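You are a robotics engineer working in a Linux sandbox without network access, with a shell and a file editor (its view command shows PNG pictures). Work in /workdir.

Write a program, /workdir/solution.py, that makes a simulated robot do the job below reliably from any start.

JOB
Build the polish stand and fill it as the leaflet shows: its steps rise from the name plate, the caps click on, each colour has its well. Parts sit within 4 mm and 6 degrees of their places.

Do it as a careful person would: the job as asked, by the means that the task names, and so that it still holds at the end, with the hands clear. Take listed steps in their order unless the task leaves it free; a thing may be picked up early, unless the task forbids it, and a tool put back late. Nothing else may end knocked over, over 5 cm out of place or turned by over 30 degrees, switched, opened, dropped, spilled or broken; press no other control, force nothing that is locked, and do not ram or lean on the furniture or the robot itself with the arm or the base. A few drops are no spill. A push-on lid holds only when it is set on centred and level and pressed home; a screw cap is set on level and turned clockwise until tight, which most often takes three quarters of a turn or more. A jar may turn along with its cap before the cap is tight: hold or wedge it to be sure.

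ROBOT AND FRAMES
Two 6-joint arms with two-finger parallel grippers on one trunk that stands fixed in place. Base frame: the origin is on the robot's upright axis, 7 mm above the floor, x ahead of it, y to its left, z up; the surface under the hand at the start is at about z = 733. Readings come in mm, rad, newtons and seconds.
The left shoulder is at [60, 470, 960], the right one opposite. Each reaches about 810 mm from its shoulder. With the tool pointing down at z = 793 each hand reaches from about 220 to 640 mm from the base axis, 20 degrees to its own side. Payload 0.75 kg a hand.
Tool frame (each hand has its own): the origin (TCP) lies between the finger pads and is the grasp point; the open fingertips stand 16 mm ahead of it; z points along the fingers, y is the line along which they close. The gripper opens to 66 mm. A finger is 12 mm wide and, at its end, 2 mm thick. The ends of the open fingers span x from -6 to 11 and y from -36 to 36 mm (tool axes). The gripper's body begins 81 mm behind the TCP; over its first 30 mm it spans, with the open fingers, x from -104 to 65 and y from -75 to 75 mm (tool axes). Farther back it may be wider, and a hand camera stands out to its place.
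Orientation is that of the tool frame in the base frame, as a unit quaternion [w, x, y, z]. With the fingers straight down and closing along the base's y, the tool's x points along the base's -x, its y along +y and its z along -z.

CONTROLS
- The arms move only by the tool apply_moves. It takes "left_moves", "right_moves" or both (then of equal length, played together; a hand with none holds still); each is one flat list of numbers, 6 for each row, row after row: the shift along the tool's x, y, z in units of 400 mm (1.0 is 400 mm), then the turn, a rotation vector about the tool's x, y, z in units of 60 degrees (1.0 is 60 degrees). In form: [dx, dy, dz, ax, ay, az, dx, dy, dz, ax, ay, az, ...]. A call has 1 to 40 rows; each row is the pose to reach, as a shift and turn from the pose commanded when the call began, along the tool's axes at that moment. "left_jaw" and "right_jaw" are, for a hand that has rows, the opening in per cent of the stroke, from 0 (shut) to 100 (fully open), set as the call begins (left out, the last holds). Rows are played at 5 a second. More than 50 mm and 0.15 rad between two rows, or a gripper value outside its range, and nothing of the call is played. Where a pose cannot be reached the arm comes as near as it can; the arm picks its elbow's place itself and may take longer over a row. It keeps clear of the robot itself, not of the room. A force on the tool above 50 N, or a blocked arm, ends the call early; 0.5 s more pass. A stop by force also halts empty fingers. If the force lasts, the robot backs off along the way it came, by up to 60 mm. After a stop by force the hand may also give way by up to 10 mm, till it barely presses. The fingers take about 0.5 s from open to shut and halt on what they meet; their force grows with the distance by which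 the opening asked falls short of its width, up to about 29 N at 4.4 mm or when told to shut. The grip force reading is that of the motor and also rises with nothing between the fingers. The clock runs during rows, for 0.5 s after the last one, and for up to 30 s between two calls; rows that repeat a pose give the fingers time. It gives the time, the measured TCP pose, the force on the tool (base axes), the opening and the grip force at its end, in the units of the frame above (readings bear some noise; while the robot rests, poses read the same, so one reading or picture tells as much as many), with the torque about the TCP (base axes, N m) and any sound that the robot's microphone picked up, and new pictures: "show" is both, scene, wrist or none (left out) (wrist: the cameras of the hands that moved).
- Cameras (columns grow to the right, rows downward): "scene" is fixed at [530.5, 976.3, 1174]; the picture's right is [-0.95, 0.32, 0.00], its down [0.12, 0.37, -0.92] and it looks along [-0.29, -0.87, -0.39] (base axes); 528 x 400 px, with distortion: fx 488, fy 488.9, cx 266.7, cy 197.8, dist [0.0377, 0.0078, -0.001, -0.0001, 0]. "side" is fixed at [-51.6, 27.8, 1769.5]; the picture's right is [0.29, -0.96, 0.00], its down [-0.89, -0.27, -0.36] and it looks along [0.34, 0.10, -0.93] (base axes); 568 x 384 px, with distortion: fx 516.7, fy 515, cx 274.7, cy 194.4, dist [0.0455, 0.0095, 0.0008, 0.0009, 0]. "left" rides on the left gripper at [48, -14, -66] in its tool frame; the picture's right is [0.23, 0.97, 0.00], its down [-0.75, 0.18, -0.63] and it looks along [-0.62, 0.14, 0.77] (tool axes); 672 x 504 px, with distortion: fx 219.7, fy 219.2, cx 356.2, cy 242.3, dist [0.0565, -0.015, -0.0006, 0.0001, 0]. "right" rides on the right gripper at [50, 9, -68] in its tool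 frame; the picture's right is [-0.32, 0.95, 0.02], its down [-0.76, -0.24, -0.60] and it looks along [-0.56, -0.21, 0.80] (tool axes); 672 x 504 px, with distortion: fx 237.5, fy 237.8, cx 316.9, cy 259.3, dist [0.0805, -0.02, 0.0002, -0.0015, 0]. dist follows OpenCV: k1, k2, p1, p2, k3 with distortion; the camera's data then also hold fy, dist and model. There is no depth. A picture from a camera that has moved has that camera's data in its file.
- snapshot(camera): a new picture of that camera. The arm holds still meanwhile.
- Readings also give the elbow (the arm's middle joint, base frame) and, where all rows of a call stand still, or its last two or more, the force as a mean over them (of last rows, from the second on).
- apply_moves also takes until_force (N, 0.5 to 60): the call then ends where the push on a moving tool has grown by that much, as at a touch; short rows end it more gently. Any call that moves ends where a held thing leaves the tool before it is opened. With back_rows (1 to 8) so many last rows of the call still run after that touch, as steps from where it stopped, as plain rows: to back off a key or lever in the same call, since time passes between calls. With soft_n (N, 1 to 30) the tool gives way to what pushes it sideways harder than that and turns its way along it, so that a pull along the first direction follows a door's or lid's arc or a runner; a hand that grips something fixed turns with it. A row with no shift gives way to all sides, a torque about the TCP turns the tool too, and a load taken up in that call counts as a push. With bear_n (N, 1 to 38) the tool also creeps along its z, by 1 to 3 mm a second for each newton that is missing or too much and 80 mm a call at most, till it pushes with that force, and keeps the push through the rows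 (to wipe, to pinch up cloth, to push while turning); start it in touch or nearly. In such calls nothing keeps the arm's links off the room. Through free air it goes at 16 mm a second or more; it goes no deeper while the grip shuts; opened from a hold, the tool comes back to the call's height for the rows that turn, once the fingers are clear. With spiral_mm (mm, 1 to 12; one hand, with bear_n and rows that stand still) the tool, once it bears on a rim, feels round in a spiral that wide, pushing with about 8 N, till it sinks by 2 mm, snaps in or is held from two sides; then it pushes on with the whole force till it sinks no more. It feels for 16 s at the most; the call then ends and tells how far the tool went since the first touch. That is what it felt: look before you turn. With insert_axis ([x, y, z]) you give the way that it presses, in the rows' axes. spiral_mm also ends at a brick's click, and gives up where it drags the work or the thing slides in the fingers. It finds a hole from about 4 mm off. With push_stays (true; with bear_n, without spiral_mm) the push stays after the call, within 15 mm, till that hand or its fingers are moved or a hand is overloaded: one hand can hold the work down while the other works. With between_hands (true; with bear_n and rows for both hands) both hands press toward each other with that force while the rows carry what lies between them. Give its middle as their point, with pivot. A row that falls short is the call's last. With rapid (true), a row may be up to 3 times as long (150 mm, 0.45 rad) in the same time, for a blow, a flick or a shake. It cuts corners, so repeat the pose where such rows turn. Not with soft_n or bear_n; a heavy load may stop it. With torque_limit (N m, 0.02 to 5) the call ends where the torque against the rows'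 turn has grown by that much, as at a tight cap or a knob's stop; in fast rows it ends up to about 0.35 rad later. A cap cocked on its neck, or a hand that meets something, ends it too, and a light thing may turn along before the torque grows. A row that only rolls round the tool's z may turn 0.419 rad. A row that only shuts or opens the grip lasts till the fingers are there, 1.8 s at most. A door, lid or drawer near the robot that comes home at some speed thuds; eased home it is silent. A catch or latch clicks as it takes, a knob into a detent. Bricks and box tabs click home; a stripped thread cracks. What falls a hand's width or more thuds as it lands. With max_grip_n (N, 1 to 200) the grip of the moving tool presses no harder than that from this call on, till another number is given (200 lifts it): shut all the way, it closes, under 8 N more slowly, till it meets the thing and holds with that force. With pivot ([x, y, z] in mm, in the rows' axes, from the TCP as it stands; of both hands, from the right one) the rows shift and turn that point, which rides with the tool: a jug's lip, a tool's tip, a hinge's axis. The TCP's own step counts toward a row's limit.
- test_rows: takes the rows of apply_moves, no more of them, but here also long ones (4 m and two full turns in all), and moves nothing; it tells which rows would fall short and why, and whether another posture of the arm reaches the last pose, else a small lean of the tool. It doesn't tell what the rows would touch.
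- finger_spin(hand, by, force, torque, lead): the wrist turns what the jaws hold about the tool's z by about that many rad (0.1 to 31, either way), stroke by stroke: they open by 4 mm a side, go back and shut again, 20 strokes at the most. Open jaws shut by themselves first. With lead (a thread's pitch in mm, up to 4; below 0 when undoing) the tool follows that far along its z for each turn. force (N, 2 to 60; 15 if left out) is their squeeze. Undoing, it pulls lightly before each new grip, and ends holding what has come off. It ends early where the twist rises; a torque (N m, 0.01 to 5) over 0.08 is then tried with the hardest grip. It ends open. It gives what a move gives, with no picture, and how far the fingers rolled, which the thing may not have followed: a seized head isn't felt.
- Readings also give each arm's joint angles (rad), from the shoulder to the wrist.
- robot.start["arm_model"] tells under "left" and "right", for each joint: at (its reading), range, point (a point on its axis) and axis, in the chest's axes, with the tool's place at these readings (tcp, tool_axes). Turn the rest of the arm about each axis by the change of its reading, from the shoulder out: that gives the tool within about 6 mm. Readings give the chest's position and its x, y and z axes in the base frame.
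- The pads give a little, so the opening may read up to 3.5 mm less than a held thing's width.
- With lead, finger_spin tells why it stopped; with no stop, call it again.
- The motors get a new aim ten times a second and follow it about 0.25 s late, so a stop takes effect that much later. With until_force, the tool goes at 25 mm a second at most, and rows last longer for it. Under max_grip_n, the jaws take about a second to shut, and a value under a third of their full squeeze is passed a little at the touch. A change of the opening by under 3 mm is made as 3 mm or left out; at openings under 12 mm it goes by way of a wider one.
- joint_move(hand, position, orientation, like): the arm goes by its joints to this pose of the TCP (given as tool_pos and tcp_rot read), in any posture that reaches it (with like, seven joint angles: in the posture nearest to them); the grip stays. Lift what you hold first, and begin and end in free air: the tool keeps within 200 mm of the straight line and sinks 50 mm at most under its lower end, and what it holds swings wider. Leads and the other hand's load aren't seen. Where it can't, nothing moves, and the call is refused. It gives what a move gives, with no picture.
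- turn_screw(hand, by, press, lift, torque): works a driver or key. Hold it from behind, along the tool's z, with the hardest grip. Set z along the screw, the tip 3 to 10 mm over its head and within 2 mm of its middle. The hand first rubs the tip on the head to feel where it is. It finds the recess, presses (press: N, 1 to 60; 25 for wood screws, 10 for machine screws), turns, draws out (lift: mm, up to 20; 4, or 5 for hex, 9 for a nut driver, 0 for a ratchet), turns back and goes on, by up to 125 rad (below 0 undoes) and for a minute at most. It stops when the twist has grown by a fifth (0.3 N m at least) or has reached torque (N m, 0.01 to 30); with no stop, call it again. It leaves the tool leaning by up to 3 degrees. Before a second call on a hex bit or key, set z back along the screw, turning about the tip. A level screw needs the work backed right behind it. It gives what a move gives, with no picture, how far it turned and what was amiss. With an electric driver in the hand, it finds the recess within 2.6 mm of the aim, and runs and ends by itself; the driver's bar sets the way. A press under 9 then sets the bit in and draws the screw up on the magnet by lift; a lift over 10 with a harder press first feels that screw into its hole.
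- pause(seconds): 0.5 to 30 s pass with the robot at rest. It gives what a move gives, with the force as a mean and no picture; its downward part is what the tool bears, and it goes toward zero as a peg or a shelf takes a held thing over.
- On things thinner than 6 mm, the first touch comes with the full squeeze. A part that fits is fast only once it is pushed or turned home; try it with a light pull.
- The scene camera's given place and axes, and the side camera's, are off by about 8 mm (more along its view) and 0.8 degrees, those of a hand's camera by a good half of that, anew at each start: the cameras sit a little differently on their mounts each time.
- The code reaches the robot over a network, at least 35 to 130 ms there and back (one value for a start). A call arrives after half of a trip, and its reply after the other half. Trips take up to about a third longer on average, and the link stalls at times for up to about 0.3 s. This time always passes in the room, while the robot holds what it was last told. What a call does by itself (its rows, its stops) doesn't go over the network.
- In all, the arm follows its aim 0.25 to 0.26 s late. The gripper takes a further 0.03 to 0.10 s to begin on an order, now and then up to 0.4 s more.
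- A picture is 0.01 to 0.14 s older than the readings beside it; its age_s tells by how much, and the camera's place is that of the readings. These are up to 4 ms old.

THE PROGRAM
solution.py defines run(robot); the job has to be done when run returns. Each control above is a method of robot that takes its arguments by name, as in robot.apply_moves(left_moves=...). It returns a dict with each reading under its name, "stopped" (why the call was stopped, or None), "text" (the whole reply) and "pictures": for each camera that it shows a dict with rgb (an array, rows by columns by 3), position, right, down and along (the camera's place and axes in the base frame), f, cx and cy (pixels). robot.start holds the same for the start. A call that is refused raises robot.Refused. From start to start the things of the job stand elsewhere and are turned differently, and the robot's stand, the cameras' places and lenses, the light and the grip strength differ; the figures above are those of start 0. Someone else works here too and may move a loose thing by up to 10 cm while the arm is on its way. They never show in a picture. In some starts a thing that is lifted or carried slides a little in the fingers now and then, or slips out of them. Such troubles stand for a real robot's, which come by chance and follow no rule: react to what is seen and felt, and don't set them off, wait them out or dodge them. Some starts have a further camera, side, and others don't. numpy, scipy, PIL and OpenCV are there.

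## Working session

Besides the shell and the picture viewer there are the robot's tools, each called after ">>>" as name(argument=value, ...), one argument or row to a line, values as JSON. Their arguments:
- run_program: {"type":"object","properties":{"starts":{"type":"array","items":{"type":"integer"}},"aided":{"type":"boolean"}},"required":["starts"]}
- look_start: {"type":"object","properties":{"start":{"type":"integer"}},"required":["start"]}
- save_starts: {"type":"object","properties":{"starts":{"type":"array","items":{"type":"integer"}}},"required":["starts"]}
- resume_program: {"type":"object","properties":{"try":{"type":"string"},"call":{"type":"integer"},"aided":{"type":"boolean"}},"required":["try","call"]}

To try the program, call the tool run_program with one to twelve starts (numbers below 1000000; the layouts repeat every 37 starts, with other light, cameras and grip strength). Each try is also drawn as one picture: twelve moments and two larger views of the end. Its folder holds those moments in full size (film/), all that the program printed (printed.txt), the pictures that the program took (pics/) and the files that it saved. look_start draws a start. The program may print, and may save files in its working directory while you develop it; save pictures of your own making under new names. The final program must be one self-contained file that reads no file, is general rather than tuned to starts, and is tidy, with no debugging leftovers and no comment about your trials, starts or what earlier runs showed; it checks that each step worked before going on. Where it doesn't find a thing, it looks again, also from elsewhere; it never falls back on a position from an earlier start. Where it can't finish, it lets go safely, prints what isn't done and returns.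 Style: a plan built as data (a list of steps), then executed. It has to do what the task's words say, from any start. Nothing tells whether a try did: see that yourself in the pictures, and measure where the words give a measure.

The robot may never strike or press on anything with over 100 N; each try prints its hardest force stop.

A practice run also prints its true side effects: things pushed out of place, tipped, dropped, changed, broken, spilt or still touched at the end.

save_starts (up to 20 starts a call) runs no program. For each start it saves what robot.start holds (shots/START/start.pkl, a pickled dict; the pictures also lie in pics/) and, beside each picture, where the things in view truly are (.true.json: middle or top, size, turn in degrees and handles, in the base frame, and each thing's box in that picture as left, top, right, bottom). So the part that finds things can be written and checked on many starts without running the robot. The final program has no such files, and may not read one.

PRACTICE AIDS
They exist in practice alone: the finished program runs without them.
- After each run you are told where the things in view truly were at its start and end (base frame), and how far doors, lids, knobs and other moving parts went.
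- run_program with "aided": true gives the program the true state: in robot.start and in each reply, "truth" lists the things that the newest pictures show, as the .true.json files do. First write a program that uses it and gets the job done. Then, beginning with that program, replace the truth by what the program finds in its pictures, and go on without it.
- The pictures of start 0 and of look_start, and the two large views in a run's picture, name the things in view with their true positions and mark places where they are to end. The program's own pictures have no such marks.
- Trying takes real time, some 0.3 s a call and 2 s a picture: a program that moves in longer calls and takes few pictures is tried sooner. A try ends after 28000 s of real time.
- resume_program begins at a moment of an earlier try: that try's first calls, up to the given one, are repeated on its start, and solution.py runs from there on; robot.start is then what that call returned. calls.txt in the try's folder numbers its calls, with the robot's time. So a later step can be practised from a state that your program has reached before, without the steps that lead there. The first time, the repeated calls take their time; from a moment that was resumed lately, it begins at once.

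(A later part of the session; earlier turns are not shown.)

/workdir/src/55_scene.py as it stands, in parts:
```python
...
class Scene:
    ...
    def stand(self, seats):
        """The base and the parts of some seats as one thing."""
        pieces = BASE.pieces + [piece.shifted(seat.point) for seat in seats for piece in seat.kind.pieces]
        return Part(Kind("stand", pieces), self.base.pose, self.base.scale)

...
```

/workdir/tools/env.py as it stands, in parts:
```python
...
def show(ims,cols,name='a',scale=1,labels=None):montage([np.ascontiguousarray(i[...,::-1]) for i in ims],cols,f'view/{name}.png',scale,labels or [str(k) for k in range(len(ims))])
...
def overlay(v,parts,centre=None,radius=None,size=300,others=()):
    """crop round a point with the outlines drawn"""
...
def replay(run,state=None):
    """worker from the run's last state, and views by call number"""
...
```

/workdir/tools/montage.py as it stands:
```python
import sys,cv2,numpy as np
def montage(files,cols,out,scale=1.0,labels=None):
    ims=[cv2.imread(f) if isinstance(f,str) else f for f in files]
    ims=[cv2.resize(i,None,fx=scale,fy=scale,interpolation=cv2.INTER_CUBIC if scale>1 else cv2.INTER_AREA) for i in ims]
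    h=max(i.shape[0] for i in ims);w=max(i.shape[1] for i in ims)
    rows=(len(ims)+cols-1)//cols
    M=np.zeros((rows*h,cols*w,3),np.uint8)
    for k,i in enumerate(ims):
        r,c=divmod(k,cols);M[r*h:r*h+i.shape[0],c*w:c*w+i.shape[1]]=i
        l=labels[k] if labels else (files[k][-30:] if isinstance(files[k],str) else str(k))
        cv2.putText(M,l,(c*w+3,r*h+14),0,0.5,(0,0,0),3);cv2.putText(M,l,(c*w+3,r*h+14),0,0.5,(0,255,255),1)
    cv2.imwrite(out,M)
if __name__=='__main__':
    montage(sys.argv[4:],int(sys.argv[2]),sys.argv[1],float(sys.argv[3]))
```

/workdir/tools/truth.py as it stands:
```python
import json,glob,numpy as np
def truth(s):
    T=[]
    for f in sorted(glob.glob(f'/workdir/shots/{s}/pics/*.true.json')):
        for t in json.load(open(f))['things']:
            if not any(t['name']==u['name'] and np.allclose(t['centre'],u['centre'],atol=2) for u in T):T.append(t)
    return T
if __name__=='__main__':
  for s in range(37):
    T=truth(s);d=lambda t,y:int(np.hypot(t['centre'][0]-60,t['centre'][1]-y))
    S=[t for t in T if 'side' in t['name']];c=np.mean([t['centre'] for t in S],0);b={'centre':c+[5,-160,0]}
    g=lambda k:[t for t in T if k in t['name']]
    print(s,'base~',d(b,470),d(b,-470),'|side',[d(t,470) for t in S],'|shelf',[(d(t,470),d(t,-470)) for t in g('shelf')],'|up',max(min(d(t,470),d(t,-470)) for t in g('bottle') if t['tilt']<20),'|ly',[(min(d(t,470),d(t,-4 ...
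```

```bash
cd /workdir && cat runs/017_start3/out.txt | cut -c1-170 | grep -v "refit \(bottle\|cap\|shelf\)" | head -150
```

```text
0 STEP find the base and the leaflet cpu 0
   plate [17.3 -4.0 -9.8]
44 STEP find the parts cpu 9
    stand [ 0.0  0.0 -0.1 -0.1 -0.0  0.0] 0.85 567
44 STOCK 36 [0, 0, 0, 0]
44 STEP lay the parts out cpu 14
44 HOP bottle [507.3 114.0 787.9] yaw 10.7 tilt 0.9 s 1.005 sup 0.74 n 339 1.3 l g[ 0  0 54] w16 t14>15 [374 300 754]
    closed 14.8 [ 0.9 -1.2  1.0 -0.4 -0.2  0.0]
    load [-0.6  0.1 -1.8 -0.1 -2.0 -0.1] 0.63 38
    let go [ 1.2 -0.3  1.7 -0.1 -0.2 -0.4] seen [ 1.0 -0.1  0.1 -1.2  0.4  0.6] 0.77 139
56 STEP read the chart cpu 16
   chart 3 0.89 [-0.1 -0.0 -0.3 -0.0 -0.0  0.0]
60 STEP fit the right side cpu 17
60 HOP side [417.3 224.6 808.4] yaw -178.3 tilt 0.3 s 1.005 sup 0.58 n 871 1.6 l g[ 8  0 48] w8 t30>30 [425 -37 758]
    refit side [ 0.4  0.4 -0.4 -0.0 -0.2 -0.1] 0.69 85
    refit side [ 0.0  0.2 -0.2  0.1 -0.2  0.1] 0.67 98
    closed 6.7 [ 0.6  0.2  0.1 -0.2 -0.2  0.1]
    load [-7.7 -0.8  2.8 -0.0 -6.7 -0.1] 0.62 38
    stand [-0.7  0.4 -0.3  0.1  0.0 -0.2] 0.88 70
    load [-0.1  0.1  0.1 -0.1 -0.2  0.3] 0.65 38
    stand [ 0.2 -0.1  0.2  0.0 -0.0  0.1] 0.78 29
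    above [-0.1 -2.2 16.8 -0.3  0.0 -0.4]
    in 4.3 [ 3.7 -2.9 14.3 -0.5 -1.1 -0.6] [  5.3 -12.0  11.0]
    load [-1.4 -0.3 -0.6  0.0 -2.3  0.2] 0.64 38
    stand [-0.4 -0.5  0.8  0.0 -0.0 -0.0] 0.89 32
    above [-1.8  1.1 10.8  0.2  0.5 -0.5]
    in 4.3 [-0.4 -0.6  4.6 -0.1  0.2  0.0] [-3.7  9.3  2.2]
    let go [-0.4 -0.6  2.3 -0.0  0.1 -0.1] seen [ 0.8 -0.9 -1.2 -0.0  0.8  0.2] 0.60 162
    stand [ 0.9 -1.9 -0.0  0.0 -0.0  0.6] 0.87 76
79 STEP fit the left side cpu 17
79 HOP side [418.6 178.8 808.3] yaw -178.3 tilt 0.4 s 1.005 sup 0.58 n 972 1.0 l g[ 8  0 48] w8 t0>0 [420 115 758]
    refit side [ 0.0 -0.4 -0.0 -0.2  0.0 -0.2] 0.67 132
    refit side [-0.3 -0.3 -0.2 -0.1 -0.0  0.1] 0.69 133
    closed 6.7 [ 0.5  0.3 -0.4  0.1 -0.1  0.2]
    load [-0.2  0.1 -3.4  0.1  3.0  0.1] 0.45 46
    stand [ 1.1  0.5 -0.3 -0.1  0.0 -0.3] 0.33 71
    stand [ 1.1  0.5 -0.2 -0.1  0.1 -0.3] 0.33 70
86 TROUBLE fit the left side: the stand is not where it was
86 STEP find the parts cpu 18
    load [-1.1 -2.6  0.5  0.8  0.3 -0.7] 0.45 59
    let go [ 4.8 -8.4 22.5 -1.9 -1.7 -0.3] seen [ 3.5 -7.1 17.5 -0.0  0.4 -0.1] 0.44 254
    stand [ 1.4  0.2 -0.6 -0.1 -0.1 -0.2] 0.52 395
    refit side [-1.4  0.4 -0.4  0.2  0.2  0.8] 0.24 642
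98 STOCK 4 [0, 0, 0, 0]
98 STEP fit the left side cpu 18
98 HOP side [423.7  72.1 823.3] yaw 32.5 tilt 0.3 s 1.005 sup 0.53 n 586 1.0 l g[ 8  0 48] w8 t0>0 [421 115 757]
    refit side [-0.5  0.5 -0.5  0.4  0.2  0.0] 0.65 134
    refit side [-0.2  0.1 -0.1  0.0  0.2 -0.0] 0.69 128
    closed 6.7 [-0.4  1.0 -0.8  0.1  0.2  0.2]
    load [-0.1  0.1 -0.2 -0.3 -0.1 -0.4] 0.79 36
    stand [-0.5  0.0 -0.9  0.1  0.1  0.2] 0.37 124
    stand [-0.1 -0.3 -4.5  0.6 -0.7  0.3] 0.36 128
106 TROUBLE fit the left side: the stand is not where it was
106 STEP find the parts cpu 19
    load [-1.1  0.0 -0.8  0.0 -0.6 -0.0] 0.65 35
    let go [ 0.2 -0.3  0.3  0.0  0.1 -0.1] seen [ 0.2  1.0 -0.6  0.5  0.2 -0.5] 0.71 231
    stand [-0.1  0.3  0.5  0.3 -0.0  0.2] 0.54 596
    refit side [ 0.5 -0.4  0.4 -0.4 -0.3 -0.2] 0.51 655
118 STOCK 4 [0, 0, 0, 0]
118 STEP fit the left side cpu 19
118 HOP side [423.4  79.2 823.4] yaw 31.3 tilt 0.1 s 1.005 sup 0.53 n 586 1.0 l g[ 8  0 48] w8 t0>0 [421 115 758]
    refit side [-0.5  0.2 -0.6  0.2  0.1 -0.1] 0.68 132
    refit side [ 0.1  0.1 -0.3  0.1  0.1  0.0] 0.69 134
    closed 6.7 [ 0.1 -0.0 -0.9 -0.0 -0.1  0.2]
    load [-1.2 -0.6  1.4  0.1 -1.7 -0.1] 0.84 42
    stand [-0.5 -0.4 -1.3 -0.1  0.1 -0.1] 0.35 116
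    stand [-0.8 -0.9 -5.4  0.2 -0.1 -0.1] 0.38 125
126 TROUBLE fit the left side: the stand is not where it was
126 STEP find the parts cpu 20
    load [ 0.6  0.0 -0.1 -0.0  0.5 -0.1] 0.71 38
    let go [ 0.0  0.3 -0.7  0.1  0.0 -0.0] seen [-1.6 -0.1 -1.4 -0.2  0.5 -0.4] 0.71 233
    stand [ 0.1  0.0 -0.0  0.0  0.0 -0.1] 0.55 591
    refit side [ 1.2  0.0  0.5  0.0 -0.6 -0.1] 0.54 650
138 STOCK 4 [0, 0, 0, 0]
138 STEP fit the left side cpu 21
138 HOP side [422.0  78.8 823.3] yaw 31.7 tilt 0.1 s 1.005 sup 0.53 n 586 1.0 l g[ 8  0 48] w8 t0>0 [421 116 758]
    refit side [-0.2  0.1 -0.6  0.3  0.1  0.0] 0.66 136
    refit side [-0.4  0.1 -0.2  0.1  0.2  0.0] 0.68 134
    closed 6.7 [ 0.3  0.2 -0.4 -0.2 -0.1 -0.1]
    load [ 0.1 -0.4 -0.8  0.1  0.0 -0.1] 0.79 37
    stand [-0.5 -0.5 -1.2 -0.2  0.1  0.0] 0.38 111
    stand [-0.2 -0.7 -4.9  0.3 -0.6  0.1] 0.39 123
146 TROUBLE fit the left side: the stand is not where it was
146 STEP find the parts cpu 21
    load [-1.3  0.1 -0.2  0.0 -0.9  0.1] 0.63 36
    let go [-0.2  0.4 -0.4 -0.3  0.2  0.2] seen [-0.4  1.4 -1.2  0.2  0.3  0.4] 0.69 224
    stand [-0.0  0.0 -0.0  0.0  0.0 -0.0] 0.54 604
    refit side [ 0.9 -0.4  0.3 -0.4 -0.6 -0.3] 0.54 654
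158 STOCK 4 [0, 0, 0, 0]
158 STEP fit the left side cpu 22
158 HOP side [423.0  79.9 823.3] yaw 32.2 tilt 0.1 s 1.005 sup 0.53 n 586 1.0 l g[ 8  0 48] w8 t0>0 [421 116 758]
    refit side [-0.3  0.4 -0.4  0.2  0.2  0.0] 0.67 132
    refit side [-0.5 -0.1 -0.4  0.1  0.2  0.1] 0.70 135
    closed 6.7 [ 0.7  0.0 -0.5 -0.2 -0.2 -0.1]
    load [ 0.0 -0.6 -0.4  0.2 -0.0 -0.2] 0.73 38
    stand [-0.5 -0.6 -1.4 -0.2  0.1 -0.0] 0.37 113
    stand [-0.1 -0.7 -5.1  0.3 -0.7  0.1] 0.38 126
166 TROUBLE fit the left side: the stand is not where it was
166 STEP find the parts cpu 22
    load [-1.6  0.0 -0.4  0.0 -0.8  0.0] 0.67 37
    let go [-0.7 -0.1 -0.4 -0.2  0.3 -0.3] seen [-0.4  1.0 -1.5  0.1  0.4 -0.4] 0.71 233
    stand [ 0.1 -0.1 -0.2 -0.1 -0.0  0.0] 0.54 597
    refit side [ 1.1 -0.6  0.5 -0.4 -0.6 -0.2] 0.54 652
178 STOCK 4 [0, 0, 0, 0]
178 STEP fit the left side cpu 23
178 HOP side [423.2  79.5 823.2] yaw 31.6 tilt 0.2 s 1.005 sup 0.53 n 586 1.0 l g[ 8  0 48] w8 t0>0 [421 115 758]
    refit side [-0.5  0.6 -0.6  0.4  0.1  0.0] 0.66 125
    refit side [-0.0 -0.1 -0.2  0.1  0.2  0.0] 0.68 135
    closed 6.7 [ 1.1  0.6 -2.2 -0.0 -0.0  0.1]
    load [-0.5 -0.4 -1.0  0.0 -0.3 -0.2] 0.89 34
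    stand [-0.7 -0.4 -1.0 -0.1  0.1  0.0] 0.34 107
    stand [-0.5 -0.8 -4.7  0.1 -0.4  0.1] 0.31 115
186 TROUBLE fit the left side: the stand is not where it was
186 STEP find the parts cpu 23
    load [-1.2  0.1 -0.3  0.0 -0.8  0.1] 0.61 35
    let go [ 1.0 -0.6  0.6 -0.3 -0.1 -0.1] seen [ 0.9  0.6 -1.1  0.3  0.4 -0.2] 0.68 232
    stand [ 0.0 -0.1 -0.2 -0.0 -0.0 -0.0] 0.58 602
    refit side [ 1.0 -0.7  0.2 -0.6 -0.7 -0.3] 0.57 652
198 STOCK 4 [0, 0, 0, 0]
not done: fit the left side
not done: fit the bottom shelf
not done: fit the middle shelf
not done: fit the top shelf
not done: put on the right cap of the bottom shelf
not done: click on the right cap of the bottom shelf
not done: put on the left cap of the bottom shelf
not done: click on the left cap of the bottom shelf
not done: put on the right cap of the middle shelf
not done: click on the right cap of the middle shelf
not done: put on the left cap of the middle shelf
not done: click on the left cap of the middle shelf
not done: put on the right cap of the top shelf
not done: click on the right cap of the top shelf
not done: put on the left cap of the top shelf
not done: click on the left cap of the top shelf
not done: put in the left bottle of the top shelf
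not done: put in the middle bottle of the top shelf
not done: put in the right bottle of the top shelf
not done: put in the left bottle of the middle shelf
not done: put in the middle bottle of the middle shelf
not done: put in the right bottle of the middle shelf
not done: put in the left bottle of the bottom shelf
not done: put in the middle bottle of the bottom shelf
not done: put in the right bottle of the bottom shelf
not done: look the stand over
cpu 24 mem 224
```

View /workdir/runs/017_start6/film.png

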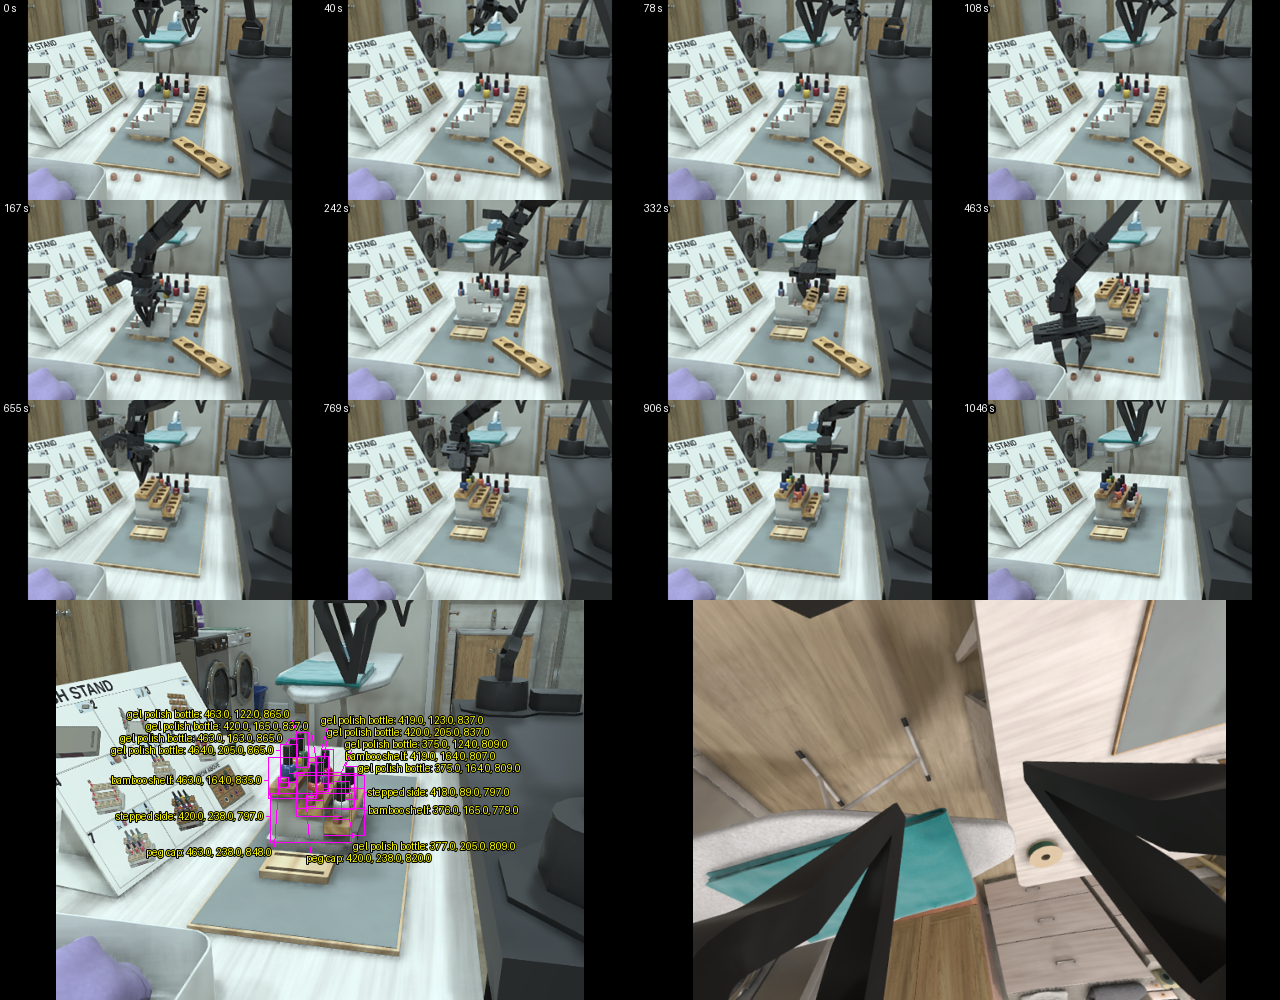

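```bash
cd /workdir && cat > tools/log.py <<'E'
"""compact view of a run's log: python tools/log.py RUN [from to]"""
import sys,re
L=open(f'/workdir/runs/{sys.argv[1]}/out.txt').read().splitlines();a,b=(list(map(int,sys.argv[2:4]))+[0,10**6][len(sys.argv)-2:])[:2];n=0;out=''
for l in L:
    m=re.match(r'(\d+) ',l)
    if m:n=int(m[1])
    if not a<=n<=b or l.startswith('not done'):continue
    l=re.sub(r' +',' ',l).replace('[ ','[').replace('-0.0 ','0 ').replace(' 0.0 ',' 0 ');l=re.sub(r'(?<![\d])0\.(\d)',r'.\1',l)
    out+=('\n' if m or not l.startswith(' ') else ';')+l
print(out)
E
python tools/log.py 017_start6 44 330 | cut -c1-900
```

```text
44 STEP find the parts cpu 10; stand [.1 0 .1 0 0 -.1] .93 513
44 STOCK 36 [0, 0, 0, 0]
44 STEP lay the parts out cpu 14
44 HOP cap [541.7 183.2 741.3] yaw 3.9 tilt 0 s .972 sup .86 n 103 1.3 l g[0 0 6] w15 t15>15 [289 300 745]; refit cap [.4 -.3 -.1 0 0 -.1] .67 21; refit cap [-.3 0 -.1 -.1 0 -.3] .73 24; closed 13.9 [.3 -1.9 .4 -.2 0 .4]; load [.9 .2 0 0 .2 .0] .93 11; let go [1.7 -1.7 -.8 0 0 .1] seen [1.3 -1.8 -1.4 -1.4 .5 .2] .67 48
56 STEP read the chart cpu 16; chart 3 .93 [.5 -.7 .6 .2 0 -.1]
59 STEP fit the right side cpu 17
59 HOP side [425.7 340.1 796.7] yaw 179.1 tilt .3 s .972 sup .70 n 829 1.0 l g[8 0 48] w8 t0>0 [422 87 747]; refit side [.4 0 -.5 -.1 0 -.1] .83 127; refit side [.1 -.2 0 0 0 .0] .87 141; closed 6.7 [.3 .1 -.2 0 -.3 -.0]; load [6.0 0 4.0 .2 3.7 .1] .81 68; stand [-.1 .3 -.9 0 0 .0] .89 126; load [-9.1 0 -.8 .1 -7.2 .3] .84 75; stand [.0 -.2 .1 0 0 -.0] .73 97; above [-.4 -.1 11.7 .1 -.1 -.0]; in 4.1 [-.9 .5 3.3 0 0 -.1] [-.2 .1 3.9]; let go [-.4 .3 -.3 -.2 -.2 -.2] seen [-.6 0 0 0 0 .0] .85 296; stand [-.2 -.5 .7 .1 -.1 .0] .75 155
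73 STEP fit the left side cpu 17
73 HOP side [425.1 295.5 796.4] yaw 179.1 tilt .2 s .972 sup .73 n 927 1.0 l g[8 0 48] w8 t0>0 [424 236 748]; refit side [.4 .1 -.3 .1 -.2 .0] .87 128; refit side [.1 .1 0 0 0 -.1] .83 141; closed 6.7 [-.2 -.2 -.7 0 0 .2]; load [4.4 .3 -.6 0 1.9 -.8] .82 64; stand [-.1 .8 -.1 0 0 -.1] .53 237; load [3.7 0 .4 -.4 1.7 .3] .75 65; stand [.1 -.5 -.3 0 0 -.1] .58 231; above [-.5 .2 13.5 .1 .3 .1]; in 4.1 [.7 -.2 5.9 -.2 -.1 .0] [5.9 -3.1 7.6]; let go [4.0 -.9 5.4 -.5 -.8 .5] seen [-1.9 -.4 6.1 -.5 4.2 .2] .70 292; stand [.2 1.1 1.0 -.1 0 .1] .63 253
87 TROUBLE fit the left side: the side does not sit right
87 STEP find the parts cpu 18; stand [.1 -.6 -.7 -.2 0 -.2] .63 727; refit shelf [.2 .2 .1 .1 -.2 -.2] .87 390; refit shelf [0 -.3 -.1 0 .2 .0] .88 365; refit shelf [.0 0 .0 0 .0 .0] .00 0; refit bottle [-.1 -.5 -.2 0 0 -.0] .96 59; refit bottle [.0 -.3 .5 -.1 .1 .2] .95 73; refit bottle [0 -.5 .3 -.1 0 .5] .84 73; refit bottle [-.4 -.3 .7 0 .1 .0] .97 59; refit bottle [.1 -.1 .4 .1 -.1 -.3] .77 66; refit bottle [-.6 0 0 0 0 -.0] .91 19; refit bottle [.4 .1 .7 .1 -.2 .6] .88 54; refit bottle [.2 -.2 .6 .1 -.2 -.3] .89 75; refit bottle [.0 .3 .7 .1 0 -.6] .71 87; refit side [-4.4 -.1 1.0 0 2.3 -.2] .66 611; refit cap [.4 -.1 -.1 0 .0 .1] .85 44; refit cap [.5 -.2 -.1 0 0 -.0] .96 26; refit cap [.0 .3 .4 0 0 -.2] .88 40; refit cap [.7 -.3 -.1 0 0 -.1] .97 20; refit cap [.3 -.4 -.3 0 0 .1] .85 21; refit cap [.6 -.5 -.2 0 0 -.0] .98 20
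92 STOCK 5 [0, 0, 0, 0]
92 STEP fit the left side cpu 18
92 HOP side [423.7 235.8 806.6] yaw -1.0 tilt 6.2 s .972 sup .73 n 927 1.0 l g[8 0 48] w8 t6>0 [425 237 747]; refit side [.2 .2 -.1 .2 0 .1] .84 141; refit side [-.1 .1 -.3 .1 0 .1] .85 152; closed 6.7 [-.1 .2 -.6 -.2 -.1 .2]; load [-.2 -.5 -.7 .3 -.2 .5] .85 100; stand [.1 -.2 1.2 .2 .1 -.2] .65 119; load [-.2 -.1 -.7 .1 -.3 -.0] .82 100; stand [-.1 .2 -.2 0 0 -.0] .67 83; above [.1 -.4 13.2 -.3 -.2 -.2]; in 4.1 [.4 -1.2 5.3 .1 -.1 -.0] [-4.1 1.8 3.3]; let go [.3 -.9 -.5 0 -.4 -.0] seen [.5 -.5 -2.0 -.1 -.5 .5] .83 277; stand [.1 .2 -1.1 0 0 .1] .57 279
106 STEP fit the bottom shelf cpu 19
106 HOP shelf [298.7 152.9 750.2] yaw -6.3 tilt .2 s .972 sup .88 n 1265 1.0 l g[0 0 6] w42 t0>0 [380 163 776]; refit shelf [.5 -.4 -.5 -.1 -.1 .2] .97 208; refit shelf [-.1 0 .2 0 -.1 .0] .95 226; closed 40.3 [1.3 -2.1 .2 -.2 -.2 .0]
112 TROUBLE fit the bottom shelf: the left arm was stopped: stopped in row 5 (left hand): the held thing left the tool; the commanded pose is now the measured one
112 STEP find the parts cpu 20; stand [.4 -.5 -.2 -.1 -.3 .1] .63 1191; refit shelf [.1 .4 -.5 0 -.2 -.5] .84 148; refit shelf [.1 .3 .3 -.2 0 -.1] .90 260; refit bottle [-.4 .5 .4 -.4 .1 .0] .88 54; refit bottle [.1 .3 -.4 0 .1 .8] .93 64; refit bottle [.6 -.2 -.3 -.1 -.1 -.6] .65 75; refit bottle [.6 -.2 -.4 0 -.2 .2] .91 42; refit bottle [.2 .4 -.5 0 0 .5] .84 127; refit bottle [.4 -.5 .1 0 .1 .3] .90 48; refit bottle [-.3 .5 -.4 0 .2 -.9] .82 118; refit bottle [.2 .6 -.3 -.3 0 -.4] .89 119; refit bottle [.2 0 -.6 -.3 -.1 -2.1] .83 250; refit cap [.4 -.1 -.1 0 0 .0] .97 15; refit cap [0 .5 -.3 0 0 -.0] .97 33; refit cap [.0 .2 -.1 0 0 -.0] .85 71; refit cap [.3 -.5 -.1 0 0 .0] .97 10; refit cap [.4 -1.0 -.1 0 0 -.0] .97 10; refit cap [.4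 -.2 0 0 0 .0] .98 10
120 STOCK 6 [0, 0, 0, 0]
120 STEP fit the bottom shelf cpu 20
120 HOP shelf [300.6 151.4 749.9] yaw -6.1 tilt .5 s .972 sup .89 n 914 1.0 l g[0 0 6] w42 t0>0 [381 163 776]; refit shelf [0 .2 0 -.1 0 -.0] .96 208; refit shelf [.2 -.2 .2 0 .1 -.0] .92 227; closed 40.3 [.3 -.3 -.5 -.2 0 .1]; load [-.3 .4 -.1 0 0 .0] .87 236; stand [-.1 .2 .1 .2 .3 .4] .56 54; load [.1 -.3 .2 0 0 -.0] .87 235; stand [.4 -.3 -.6 0 0 .1] .60 44; above [2.1 -2.2 27.3 -.5 -.5 -.0]; in 8.9 [-1.9 1.4 6.6 .3 .3 -.2] [-3.1 3.9 3.5]; let go [-.7 .2 -.3 0 0 -.3] seen [-.3 .5 .3 -.3 0 -.3] .91 439; stand [-.9 .1 1.4 0 .1 -.3] .55 110
135 STEP fit the middle shelf cpu 21
135 HOP shelf [275.9 406.4 750.0] yaw 44.5 tilt .6 s .972 sup .84 n 1379 1.1 l g[0 0 6] w42 t15>15 [423 162 805]; refit shelf [.3 -.4 0 0 0 .4] .95 207; refit shelf [.1 .2 0 -.1 0 -.0] .94 228; closed 40.3 [1.7 -.8 .5 -.1 -.2 .2]; load [-.7 .3 -.4 0 -.1 .2] .89 235; stand [.6 .4 -1.6 -.1 -.1 -.0] .72 149; load [.5 .2 .5 .1 .1 .0] .88 236; stand [-.2 -.4 .1 0 .0 -.0] .66 164; above [.3 .3 22.1 .1 0 -.2]; in 8.9 [-1.8 1.1 7.2 .2 .4 -.3] [-5.0 3.7 2.1]; let go [-.9 -.1 .4 .1 0 -.2] seen [-.4 .2 .6 -.1 -.3 -.0] .85 448; stand [-.3 .2 .1 0 -.1 -.1] .75 234
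149 STEP fit the top shelf cpu 22
149 HOP shelf [290.5 -57.6 749.7] yaw -2.8 tilt .4 s .972 sup .84 n 1251 1.4 l g[0 25 6] w42 t15>15 [466 161 831]; refit shelf [.7 -.2 -.4 .3 0 -.0] .94 191; refit shelf [-.2 -.1 -.1 0 .0 .0] .93 196; closed 40.6 [1.4 -3.0 .8 -.5 -.3 -.1]; load [-1.4 0 .1 0 -.4 -.4] .93 183; stand [.2 -.1 .7 .2 -.1 -.0] .79 234; load [.3 -.1 .2 0 -.1 .1] .93 183; stand [.2 .1 -.1 0 0 .0] .81 235; above [-.3 .2 22.2 0 0 -.1]; in 8.9 [-.8 2.3 7.2 .4 .4 -.0] [-3.7 3.9 1.3]; let go [-.5 1.0 .4 .1 0 .0] seen [-.3 .8 .3 -.1 -.2 -.0] .89 376; stand [-.4 -.1 -.3 -.2 0 .1] .85 238
163 STEP put on the right cap of the bottom shelf cpu 23
163 HOP cap [546.8 296.3 741.9] yaw -4.0 tilt .1 s .972 sup .92 n 101 1.0 l g[0 0 6] w15 t0>0 [379 88 788]; refit cap [-.2 -.2 0 0 .0 .2] .87 22; refit cap [.1 .1 0 0 0 .1] .79 26; closed 13.9 [.0 .1 -1.0 .1 -.1 .1]; load [-.1 .1 -.5 0 .1 -.0] .96 11; stand [-.3 .1 0 .1 -.2 -.1] .81 382; refit shelf [.2 -.2 .2 0 0 .0] .84 190; load [.0 -.1 .1 0 .1 -.0] .66 10; stand [.0 .2 .1 -.1 0 .0] .77 319; refit shelf [.3 -.2 .2 0 .0 .0] .76 155; above [-.6 .7 8.2 .3 .1 .1]; in 2.0 [.6 .6 2.5 0 0 -.1] [-2.0 3.8 3.8]; let go [.6 .6 2.5 0 0 -.1] seen [.6 0 2.1 .9 -1.2 .3] .68 53; stand [.4 -.3 0 .1 0 -.1] .83 378
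176 STEP click on the right cap of the bottom shelf cpu 24; stand [.7 .3 .3 0 .1 .2] .86 581; refit shelf [.1 -.1 0 0 0 -.1] .87 213
179 press left [.0 0 -1.0] [-.3 0 1.6 0 .0 .0]; push 8 [-.5 1.1 -1.2] [-2.9 3.0 13.3]; HEARD snap; push 13 [-.6 .9 -2.0] [-2.1 2.6 17.3]
183 STEP put on the left cap of the bottom shelf cpu 25
183 HOP cap [463.5 515.7 741.7] yaw .4 tilt .3 s .972 sup .83 n 114 1.1 l g[0 0 6] w15 t0>0 [382 237 789]; refit cap [-.2 .6 -.1 0 .0 .2] .85 22; refit cap [-.2 0 0 0 .0 -.1] .83 26; closed 14.2 [.3 .5 -.6 .3 -.2 .2]; load [.1 .1 -.1 0 0 -.0] .98 11; stand [-.8 -.5 .1 -.2 -.1 -.1] .81 471; refit shelf [.3 -.1 0 0 0 -.1] .80 129; load [.2 -.1 0 0 .2 -.0] .65 11; stand [.1 .1 .1 0 0 -.0] .81 391; refit shelf [.3 -.1 -.1 0 0 -.0] .77 106; above [-.3 -.7 9.7 .1 0 -.1]; in 2.0 [-.1 -.2 2.2 -.1 -.1 -.1] [-2.2 1.9 6.7]; let go [-.1 -.2 2.2 -.1 -.1 -.1] seen [-.2 -.4 1.7 .6 -1.1 -.2] .60 53; stand [-.1 0 -.1 .2 -.1 .0] .81 464
196 STEP click on the left cap of the bottom shelf cpu 26; stand [.2 .5 .3 0 .4 .0] .68 230; refit shelf [.1 -.2 -.3 0 0 .1] .82 143
199 press left [.0 0 -1.0] [.1 -.2 .8 -.1 -.1 -.0]; push 8 [-1.3 .9 -1.7] [-1.8 1.0 11.0]; HEARD snap; push 13 [-1.2 1.1 -2.7] [-6.3 4.9 16.4]
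203 STEP put on the right cap of the middle shelf cpu 26
203 HOP cap [409.4 509.6 741.5] yaw 3.4 tilt .3 s .972 sup .78 n 110 1.1 l g[0 0 6] w15 t0>0 [422 88 817]; refit cap [-.4 .2 .1 0 0 .1] .75 22; refit cap [-.1 0 .2 -.1 0 .3] .80 25; closed 13.9 [2.4 .6 .8 .2 -.2 .1]; load [.1 .1 -.3 0 .1 .0] .96 11; stand [-.2 -.4 -.5 .1 -.3 -.1] .84 430; refit shelf [-.1 0 0 0 0 .0] .81 190; load [.5 0 0 0 .3 -.0] .72 12; stand [.1 0 .2 0 0 -.0] .82 378; refit shelf [-.1 0 0 0 0 .0] .72 159; above [-.7 0 10.1 .2 -.1 -.2]; in 2.0 [.7 2.5 3.1 .2 0 .2] [-7.7 9.1 4.9]; let go [.7 2.5 3.1 .2 0 .2] seen [.7 .3 2.8 .5 -.8 .3] .71 53; stand [-.1 .2 -.3 -.1 0 .1] .85 420
216 STEP click on the right cap of the middle shelf cpu 27; stand [.3 .2 .1 .1 .1 .2] .84 616; refit shelf [-.2 0 .2 0 0 -.1] .90 210
219 press left [.0 0 -1.0] [.6 -.1 .7 .1 0 -.1]; HEARD snap; push 8 [1.2 .2 -1.9] [6.4 -6.8 11.3]
222 STEP put on the left cap of the middle shelf cpu 27
222 HOP cap [525.5 509.3 741.4] yaw -3.0 tilt .3 s .972 sup .91 n 106 1.1 l g[0 0 6] w15 t0>0 [424 236 817]; refit cap [-.1 -.6 .1 0 -.1 .3] .82 22; refit cap [0 0 .3 -.1 0 -.4] .85 26; closed 13.9 [1.4 .3 1.1 -.1 -.4 -.1]; load [0 0 0 .0 0 -.0] .97 11; stand [-.5 .2 .6 -.1 -.1 -.1] .83 468; refit shelf [.2 -.2 -.2 0 0 -.1] .70 128; load [-.1 0 -.4 0 .2 .0] .75 11; stand [-.3 -.3 0 0 0 -.1] .83 409; refit shelf [.2 -.1 -.1 0 0 -.0] .68 106; above [0 -.2 9.0 0 0 -.0]; in 2.0 [-.4 .2 2.1 .1 0 -.0] [-3.0 2.8 3.3]; let go [-.4 .2 2.1 .1 0 -.0] seen [.3 -.2 1.3 .4 -1.1 -.2] .60 53; stand [.0 .2 0 0 0 .0] .84 458
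235 STEP click on the left cap of the middle shelf cpu 28; stand [.7 -.6 -.5 0 .1 .0] .80 449; refit shelf [-.2 .1 .1 -.1 0 .0] .83 153
238 press left [.0 0 -1.0] [.4 -.3 .7 -.1 -.3 .1]; HEARD snap; push 8 [-.2 1.0 -1.8] [3.6 -1.7 9.9]
241 STEP put on the right cap of the top shelf cpu 28
241 HOP cap [290.5 298.9 749.7] yaw 59.1 tilt 1.2 s .972 sup .86 n 103 1.1 l g[0 0 6] w15 t14>15 [464 87 844]; refit cap [.2 -.3 .2 0 0 .1] .81 23; refit cap [-.2 0 .2 0 0 -.1] .81 27; closed 14.2 [.7 -1.0 -.4 -.1 -.3 .1]; load [.1 0 -.1 0 -.1 -.0] .87 11; stand [-.4 .3 -.3 0 .0 .1] .86 277; refit shelf [.0 .1 .2 0 0 -.1] .90 119; load [0 0 -.2 0 -.1 .0] .79 11; stand [.2 -.1 .3 0 0 .0] .86 275; refit shelf [.1 .1 .2 0 0 -.1] .89 122; above [.1 .3 10.0 .3 -.2 -.0]; in 2.0 [.4 .1 2.6 0 -.1 .0] [-1.8 1.6 6.0]; let go [.4 .1 2.6 0 -.1 .0] seen [.0 0 2.1 .4 -.5 .1] .71 55; stand [-.2 0 -.2 .1 0 -.1] .87 263
254 STEP click on the right cap of the top shelf cpu 29; stand [-.4 .3 .3 0 .1 .0] .79 342; refit shelf [0 0 .0 0 0 .0] .84 188
257 press left [.0 0 -1.0] [-.2 -.2 1.0 0 -.1 .0]; HEARD snap; push 8 [-.1 .9 -2.0] [9.0 -6.7 14.1]
260 STEP put on the left cap of the top shelf cpu 29
260 HOP cap [343.4 437.2 750.5] yaw 6.2 tilt .1 s .972 sup .83 n 113 1.1 l g[0 0 6] w15 t0>0 [466 236 845]; refit cap [-.5 1.5 .1 0 0 -.1] .80 22; refit cap [-.1 -.3 .2 -.1 0 -.1] .83 26; closed 13.9 [.8 -1.3 -.8 0 -.1 .1]; load [.5 0 .2 0 .2 .0] .75 11; stand [.6 -.1 -.3 -.1 -.1 -.0] .87 368; refit shelf [-.1 .1 .3 0 0 .1] .93 177; load [0 0 0 0 0 -.0] .57 11; stand [.1 .2 -.1 0 0 .0] .88 359; refit shelf [-.1 .1 .3 0 0 .1] .94 178; above [.4 -.6 9.7 -.2 -.2 .1]; in 2.0 [.2 -.7 2.3 .1 -.2 -.4] [2.2 -1.7 9.1]; let go [.2 -.7 2.3 .1 -.2 -.4] seen [-.3 -.9 2.8 -.5 .4 .1] .69 53; stand [-.1 -.4 0 .1 0 -.2] .87 352
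273 STEP click on the left cap of the top shelf cpu 30; stand [.5 0 .2 0 -.1 .1] .83 566; refit shelf [-.1 -.2 .1 -.1 0 .2] .92 162
276 press left [.0 0 -1.0] [.1 -.9 -.2 .2 .3 -.0]; push 8 [-.4 -.8 -1.5] [4.8 -3.4 13.0]; HEARD snap; push 13 [-.8 -.1 -2.1] [1.3 -.9 15.7]
280 STEP put in the left bottle of the top shelf cpu 30
280 HOP bottle [535.6 -15.6 767.5] yaw .8 tilt .2 s .972 sup .82 n 340 1.7 l g[0 0 52] w16 t30>29 [466 202 836]; refit bottle [1.8 -.7 -.3 -.3 -.7 -1.3] .81 82; refit bottle [.6 -.7 -.4 -.4 -.6 -.1] .84 90; closed 14.5 [-.1 1.0 -2.4 .3 .2 .2]; load [-.5 .2 2.7 0 -2.9 .1] .64 64; stand [-.6 .6 .1 0 .4 -.2] .64 318; refit shelf [.0 0 0 0 0 -.1] .75 145; load [-.5 -.2 -.3 .1 -1.2 -.2] .58 63; stand [-.2 -.1 .1 0 0 .0] .65 322; refit shelf [.0 0 .0 0 0 -.1] .77 137; above [.7 .3 10.7 .3 -.2 -.1]; in 2.5 [-.6 .2 -.3 .1 0 -.3] [-3.9 1.8 1.9]; let go [-.3 0 -2.2 .1 -.1 -.3] seen [.5 .3 -.2 -1.0 1.4 .1] .78 149; stand [.2 -.1 -.5 0 .1 .0] .71 331
294 STEP put in the middle bottle of the top shelf cpu 31
294 HOP bottle [428.2 .1 776.3] yaw -2.6 tilt .4 s .972 sup .77 n 363 1.1 l g[0 0 54] w16 t15>15 [466 161 835]; refit bottle [.0 -.1 0 .1 .2 .4] .88 49; refit bottle [.1 0 .2 .1 .2 .1] .89 57; closed 14.5 [-.4 -.1 -.7 0 0 -.0]; load [.1 0 .7 .1 .7 .1] .89 30; stand [.1 .4 -.1 0 -.1 .3] .82 282; refit shelf [.2 .2 .1 0 0 -.2] .84 91; load [-.1 0 .3 .1 .2 .1] .94 30; stand [.0 -.1 .2 0 0 .0] .81 292; refit shelf [.2 .2 .1 0 0 -.2] .83 95; above [1.0 1.1 9.8 .4 -.2 -.0]; in 2.5 [-.7 .4 1.1 .3 .2 -.3] [-2.9 1.3 2.9]; let go [.7 -.7 -.6 0 -.1 -.2] seen [.9 -.2 .5 1.1 -.5 -.1] .88 101; stand [.4 -.2 -.2 .1 0 -.1] .78 300
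309 STEP put in the right bottle of the top shelf cpu 32
309 HOP bottle [477.9 -75.0 776.0] yaw -17.5 tilt .2 s .972 sup .78 n 347 1.7 l g[0 0 52] w16 t30>30 [465 121 835]; refit bottle [-.4 .9 -.1 .1 0 -.1] .70 43; refit bottle [-.5 .1 -.2 .1 .1 .0] .76 47; closed 14.5 [.5 -.6 -.1 -.1 -.2 -.1]; load [.7 .2 -.5 0 .1 -.1] .86 17; stand [-.2 .3 .3 .1 .1 .1] .68 105; refit shelf [.0 .2 0 0 0 -.1] .61 43; load [.1 0 0 0 0 -.0] .87 18; stand [.0 -.1 -.2 0 0 -.0] .73 102; refit shelf [.0 .1 0 0 0 -.1] .65 42; above [-.6 .6 9.7 .2 .1 -.2]; in 2.5 [-.1 .2 .8 .2 .1 -.2] [-.7 .5 5.2]; let go [.9 -.3 .5 0 -.1 -.1] seen [.3 -.1 0 .1 0 -.7] .79 93; stand [-.1 -.2 .1 0 0 -.0] .62 149
323 STEP put in the left bottle of the middle shelf cpu 32
323 HOP bottle [478.5 -145.6 776.0] yaw -.7 tilt .3 s .972 sup .82 n 277 2.3 r g[0 0 55] w16 t0>0 [304 -11 743] | l g[0 0 55] w16 t0>0 [424 203 808]; refit bottle [-.1 0 -.1 -.2 .3 .1] .83 60; refit bottle [.1 -.1 .1 -.2 .1 1.0] .78 68; closed 14.2 [1.5 1.0 3.3 .5 -.8 -.4]; load [1.1 0 .9 .1 1.3 .0] .80 45; let go [-.6 .6 1.0 .5 -.1 -.2] seen [-1.0 -.9 1.2 -.8 -.1 .3] .84 139
```

```bash
cd /workdir && ./py - <<'E'
from env import *
w,V,C=replay('017_start3');S=w.scene
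seats=list(S.seated);st=S.stand(seats)
ims=[overlay(V[i],[st],radius=150,size=450) for i in (79,86,106,95,96,97) if i in V]
print([i for i in V if 75<i<110]);show(ims,3)
E
```

```text
[78, 79, 80, 81, 86, 88, 92, 93, 94, 95, 96, 98, 100, 101, 106, 108]
```

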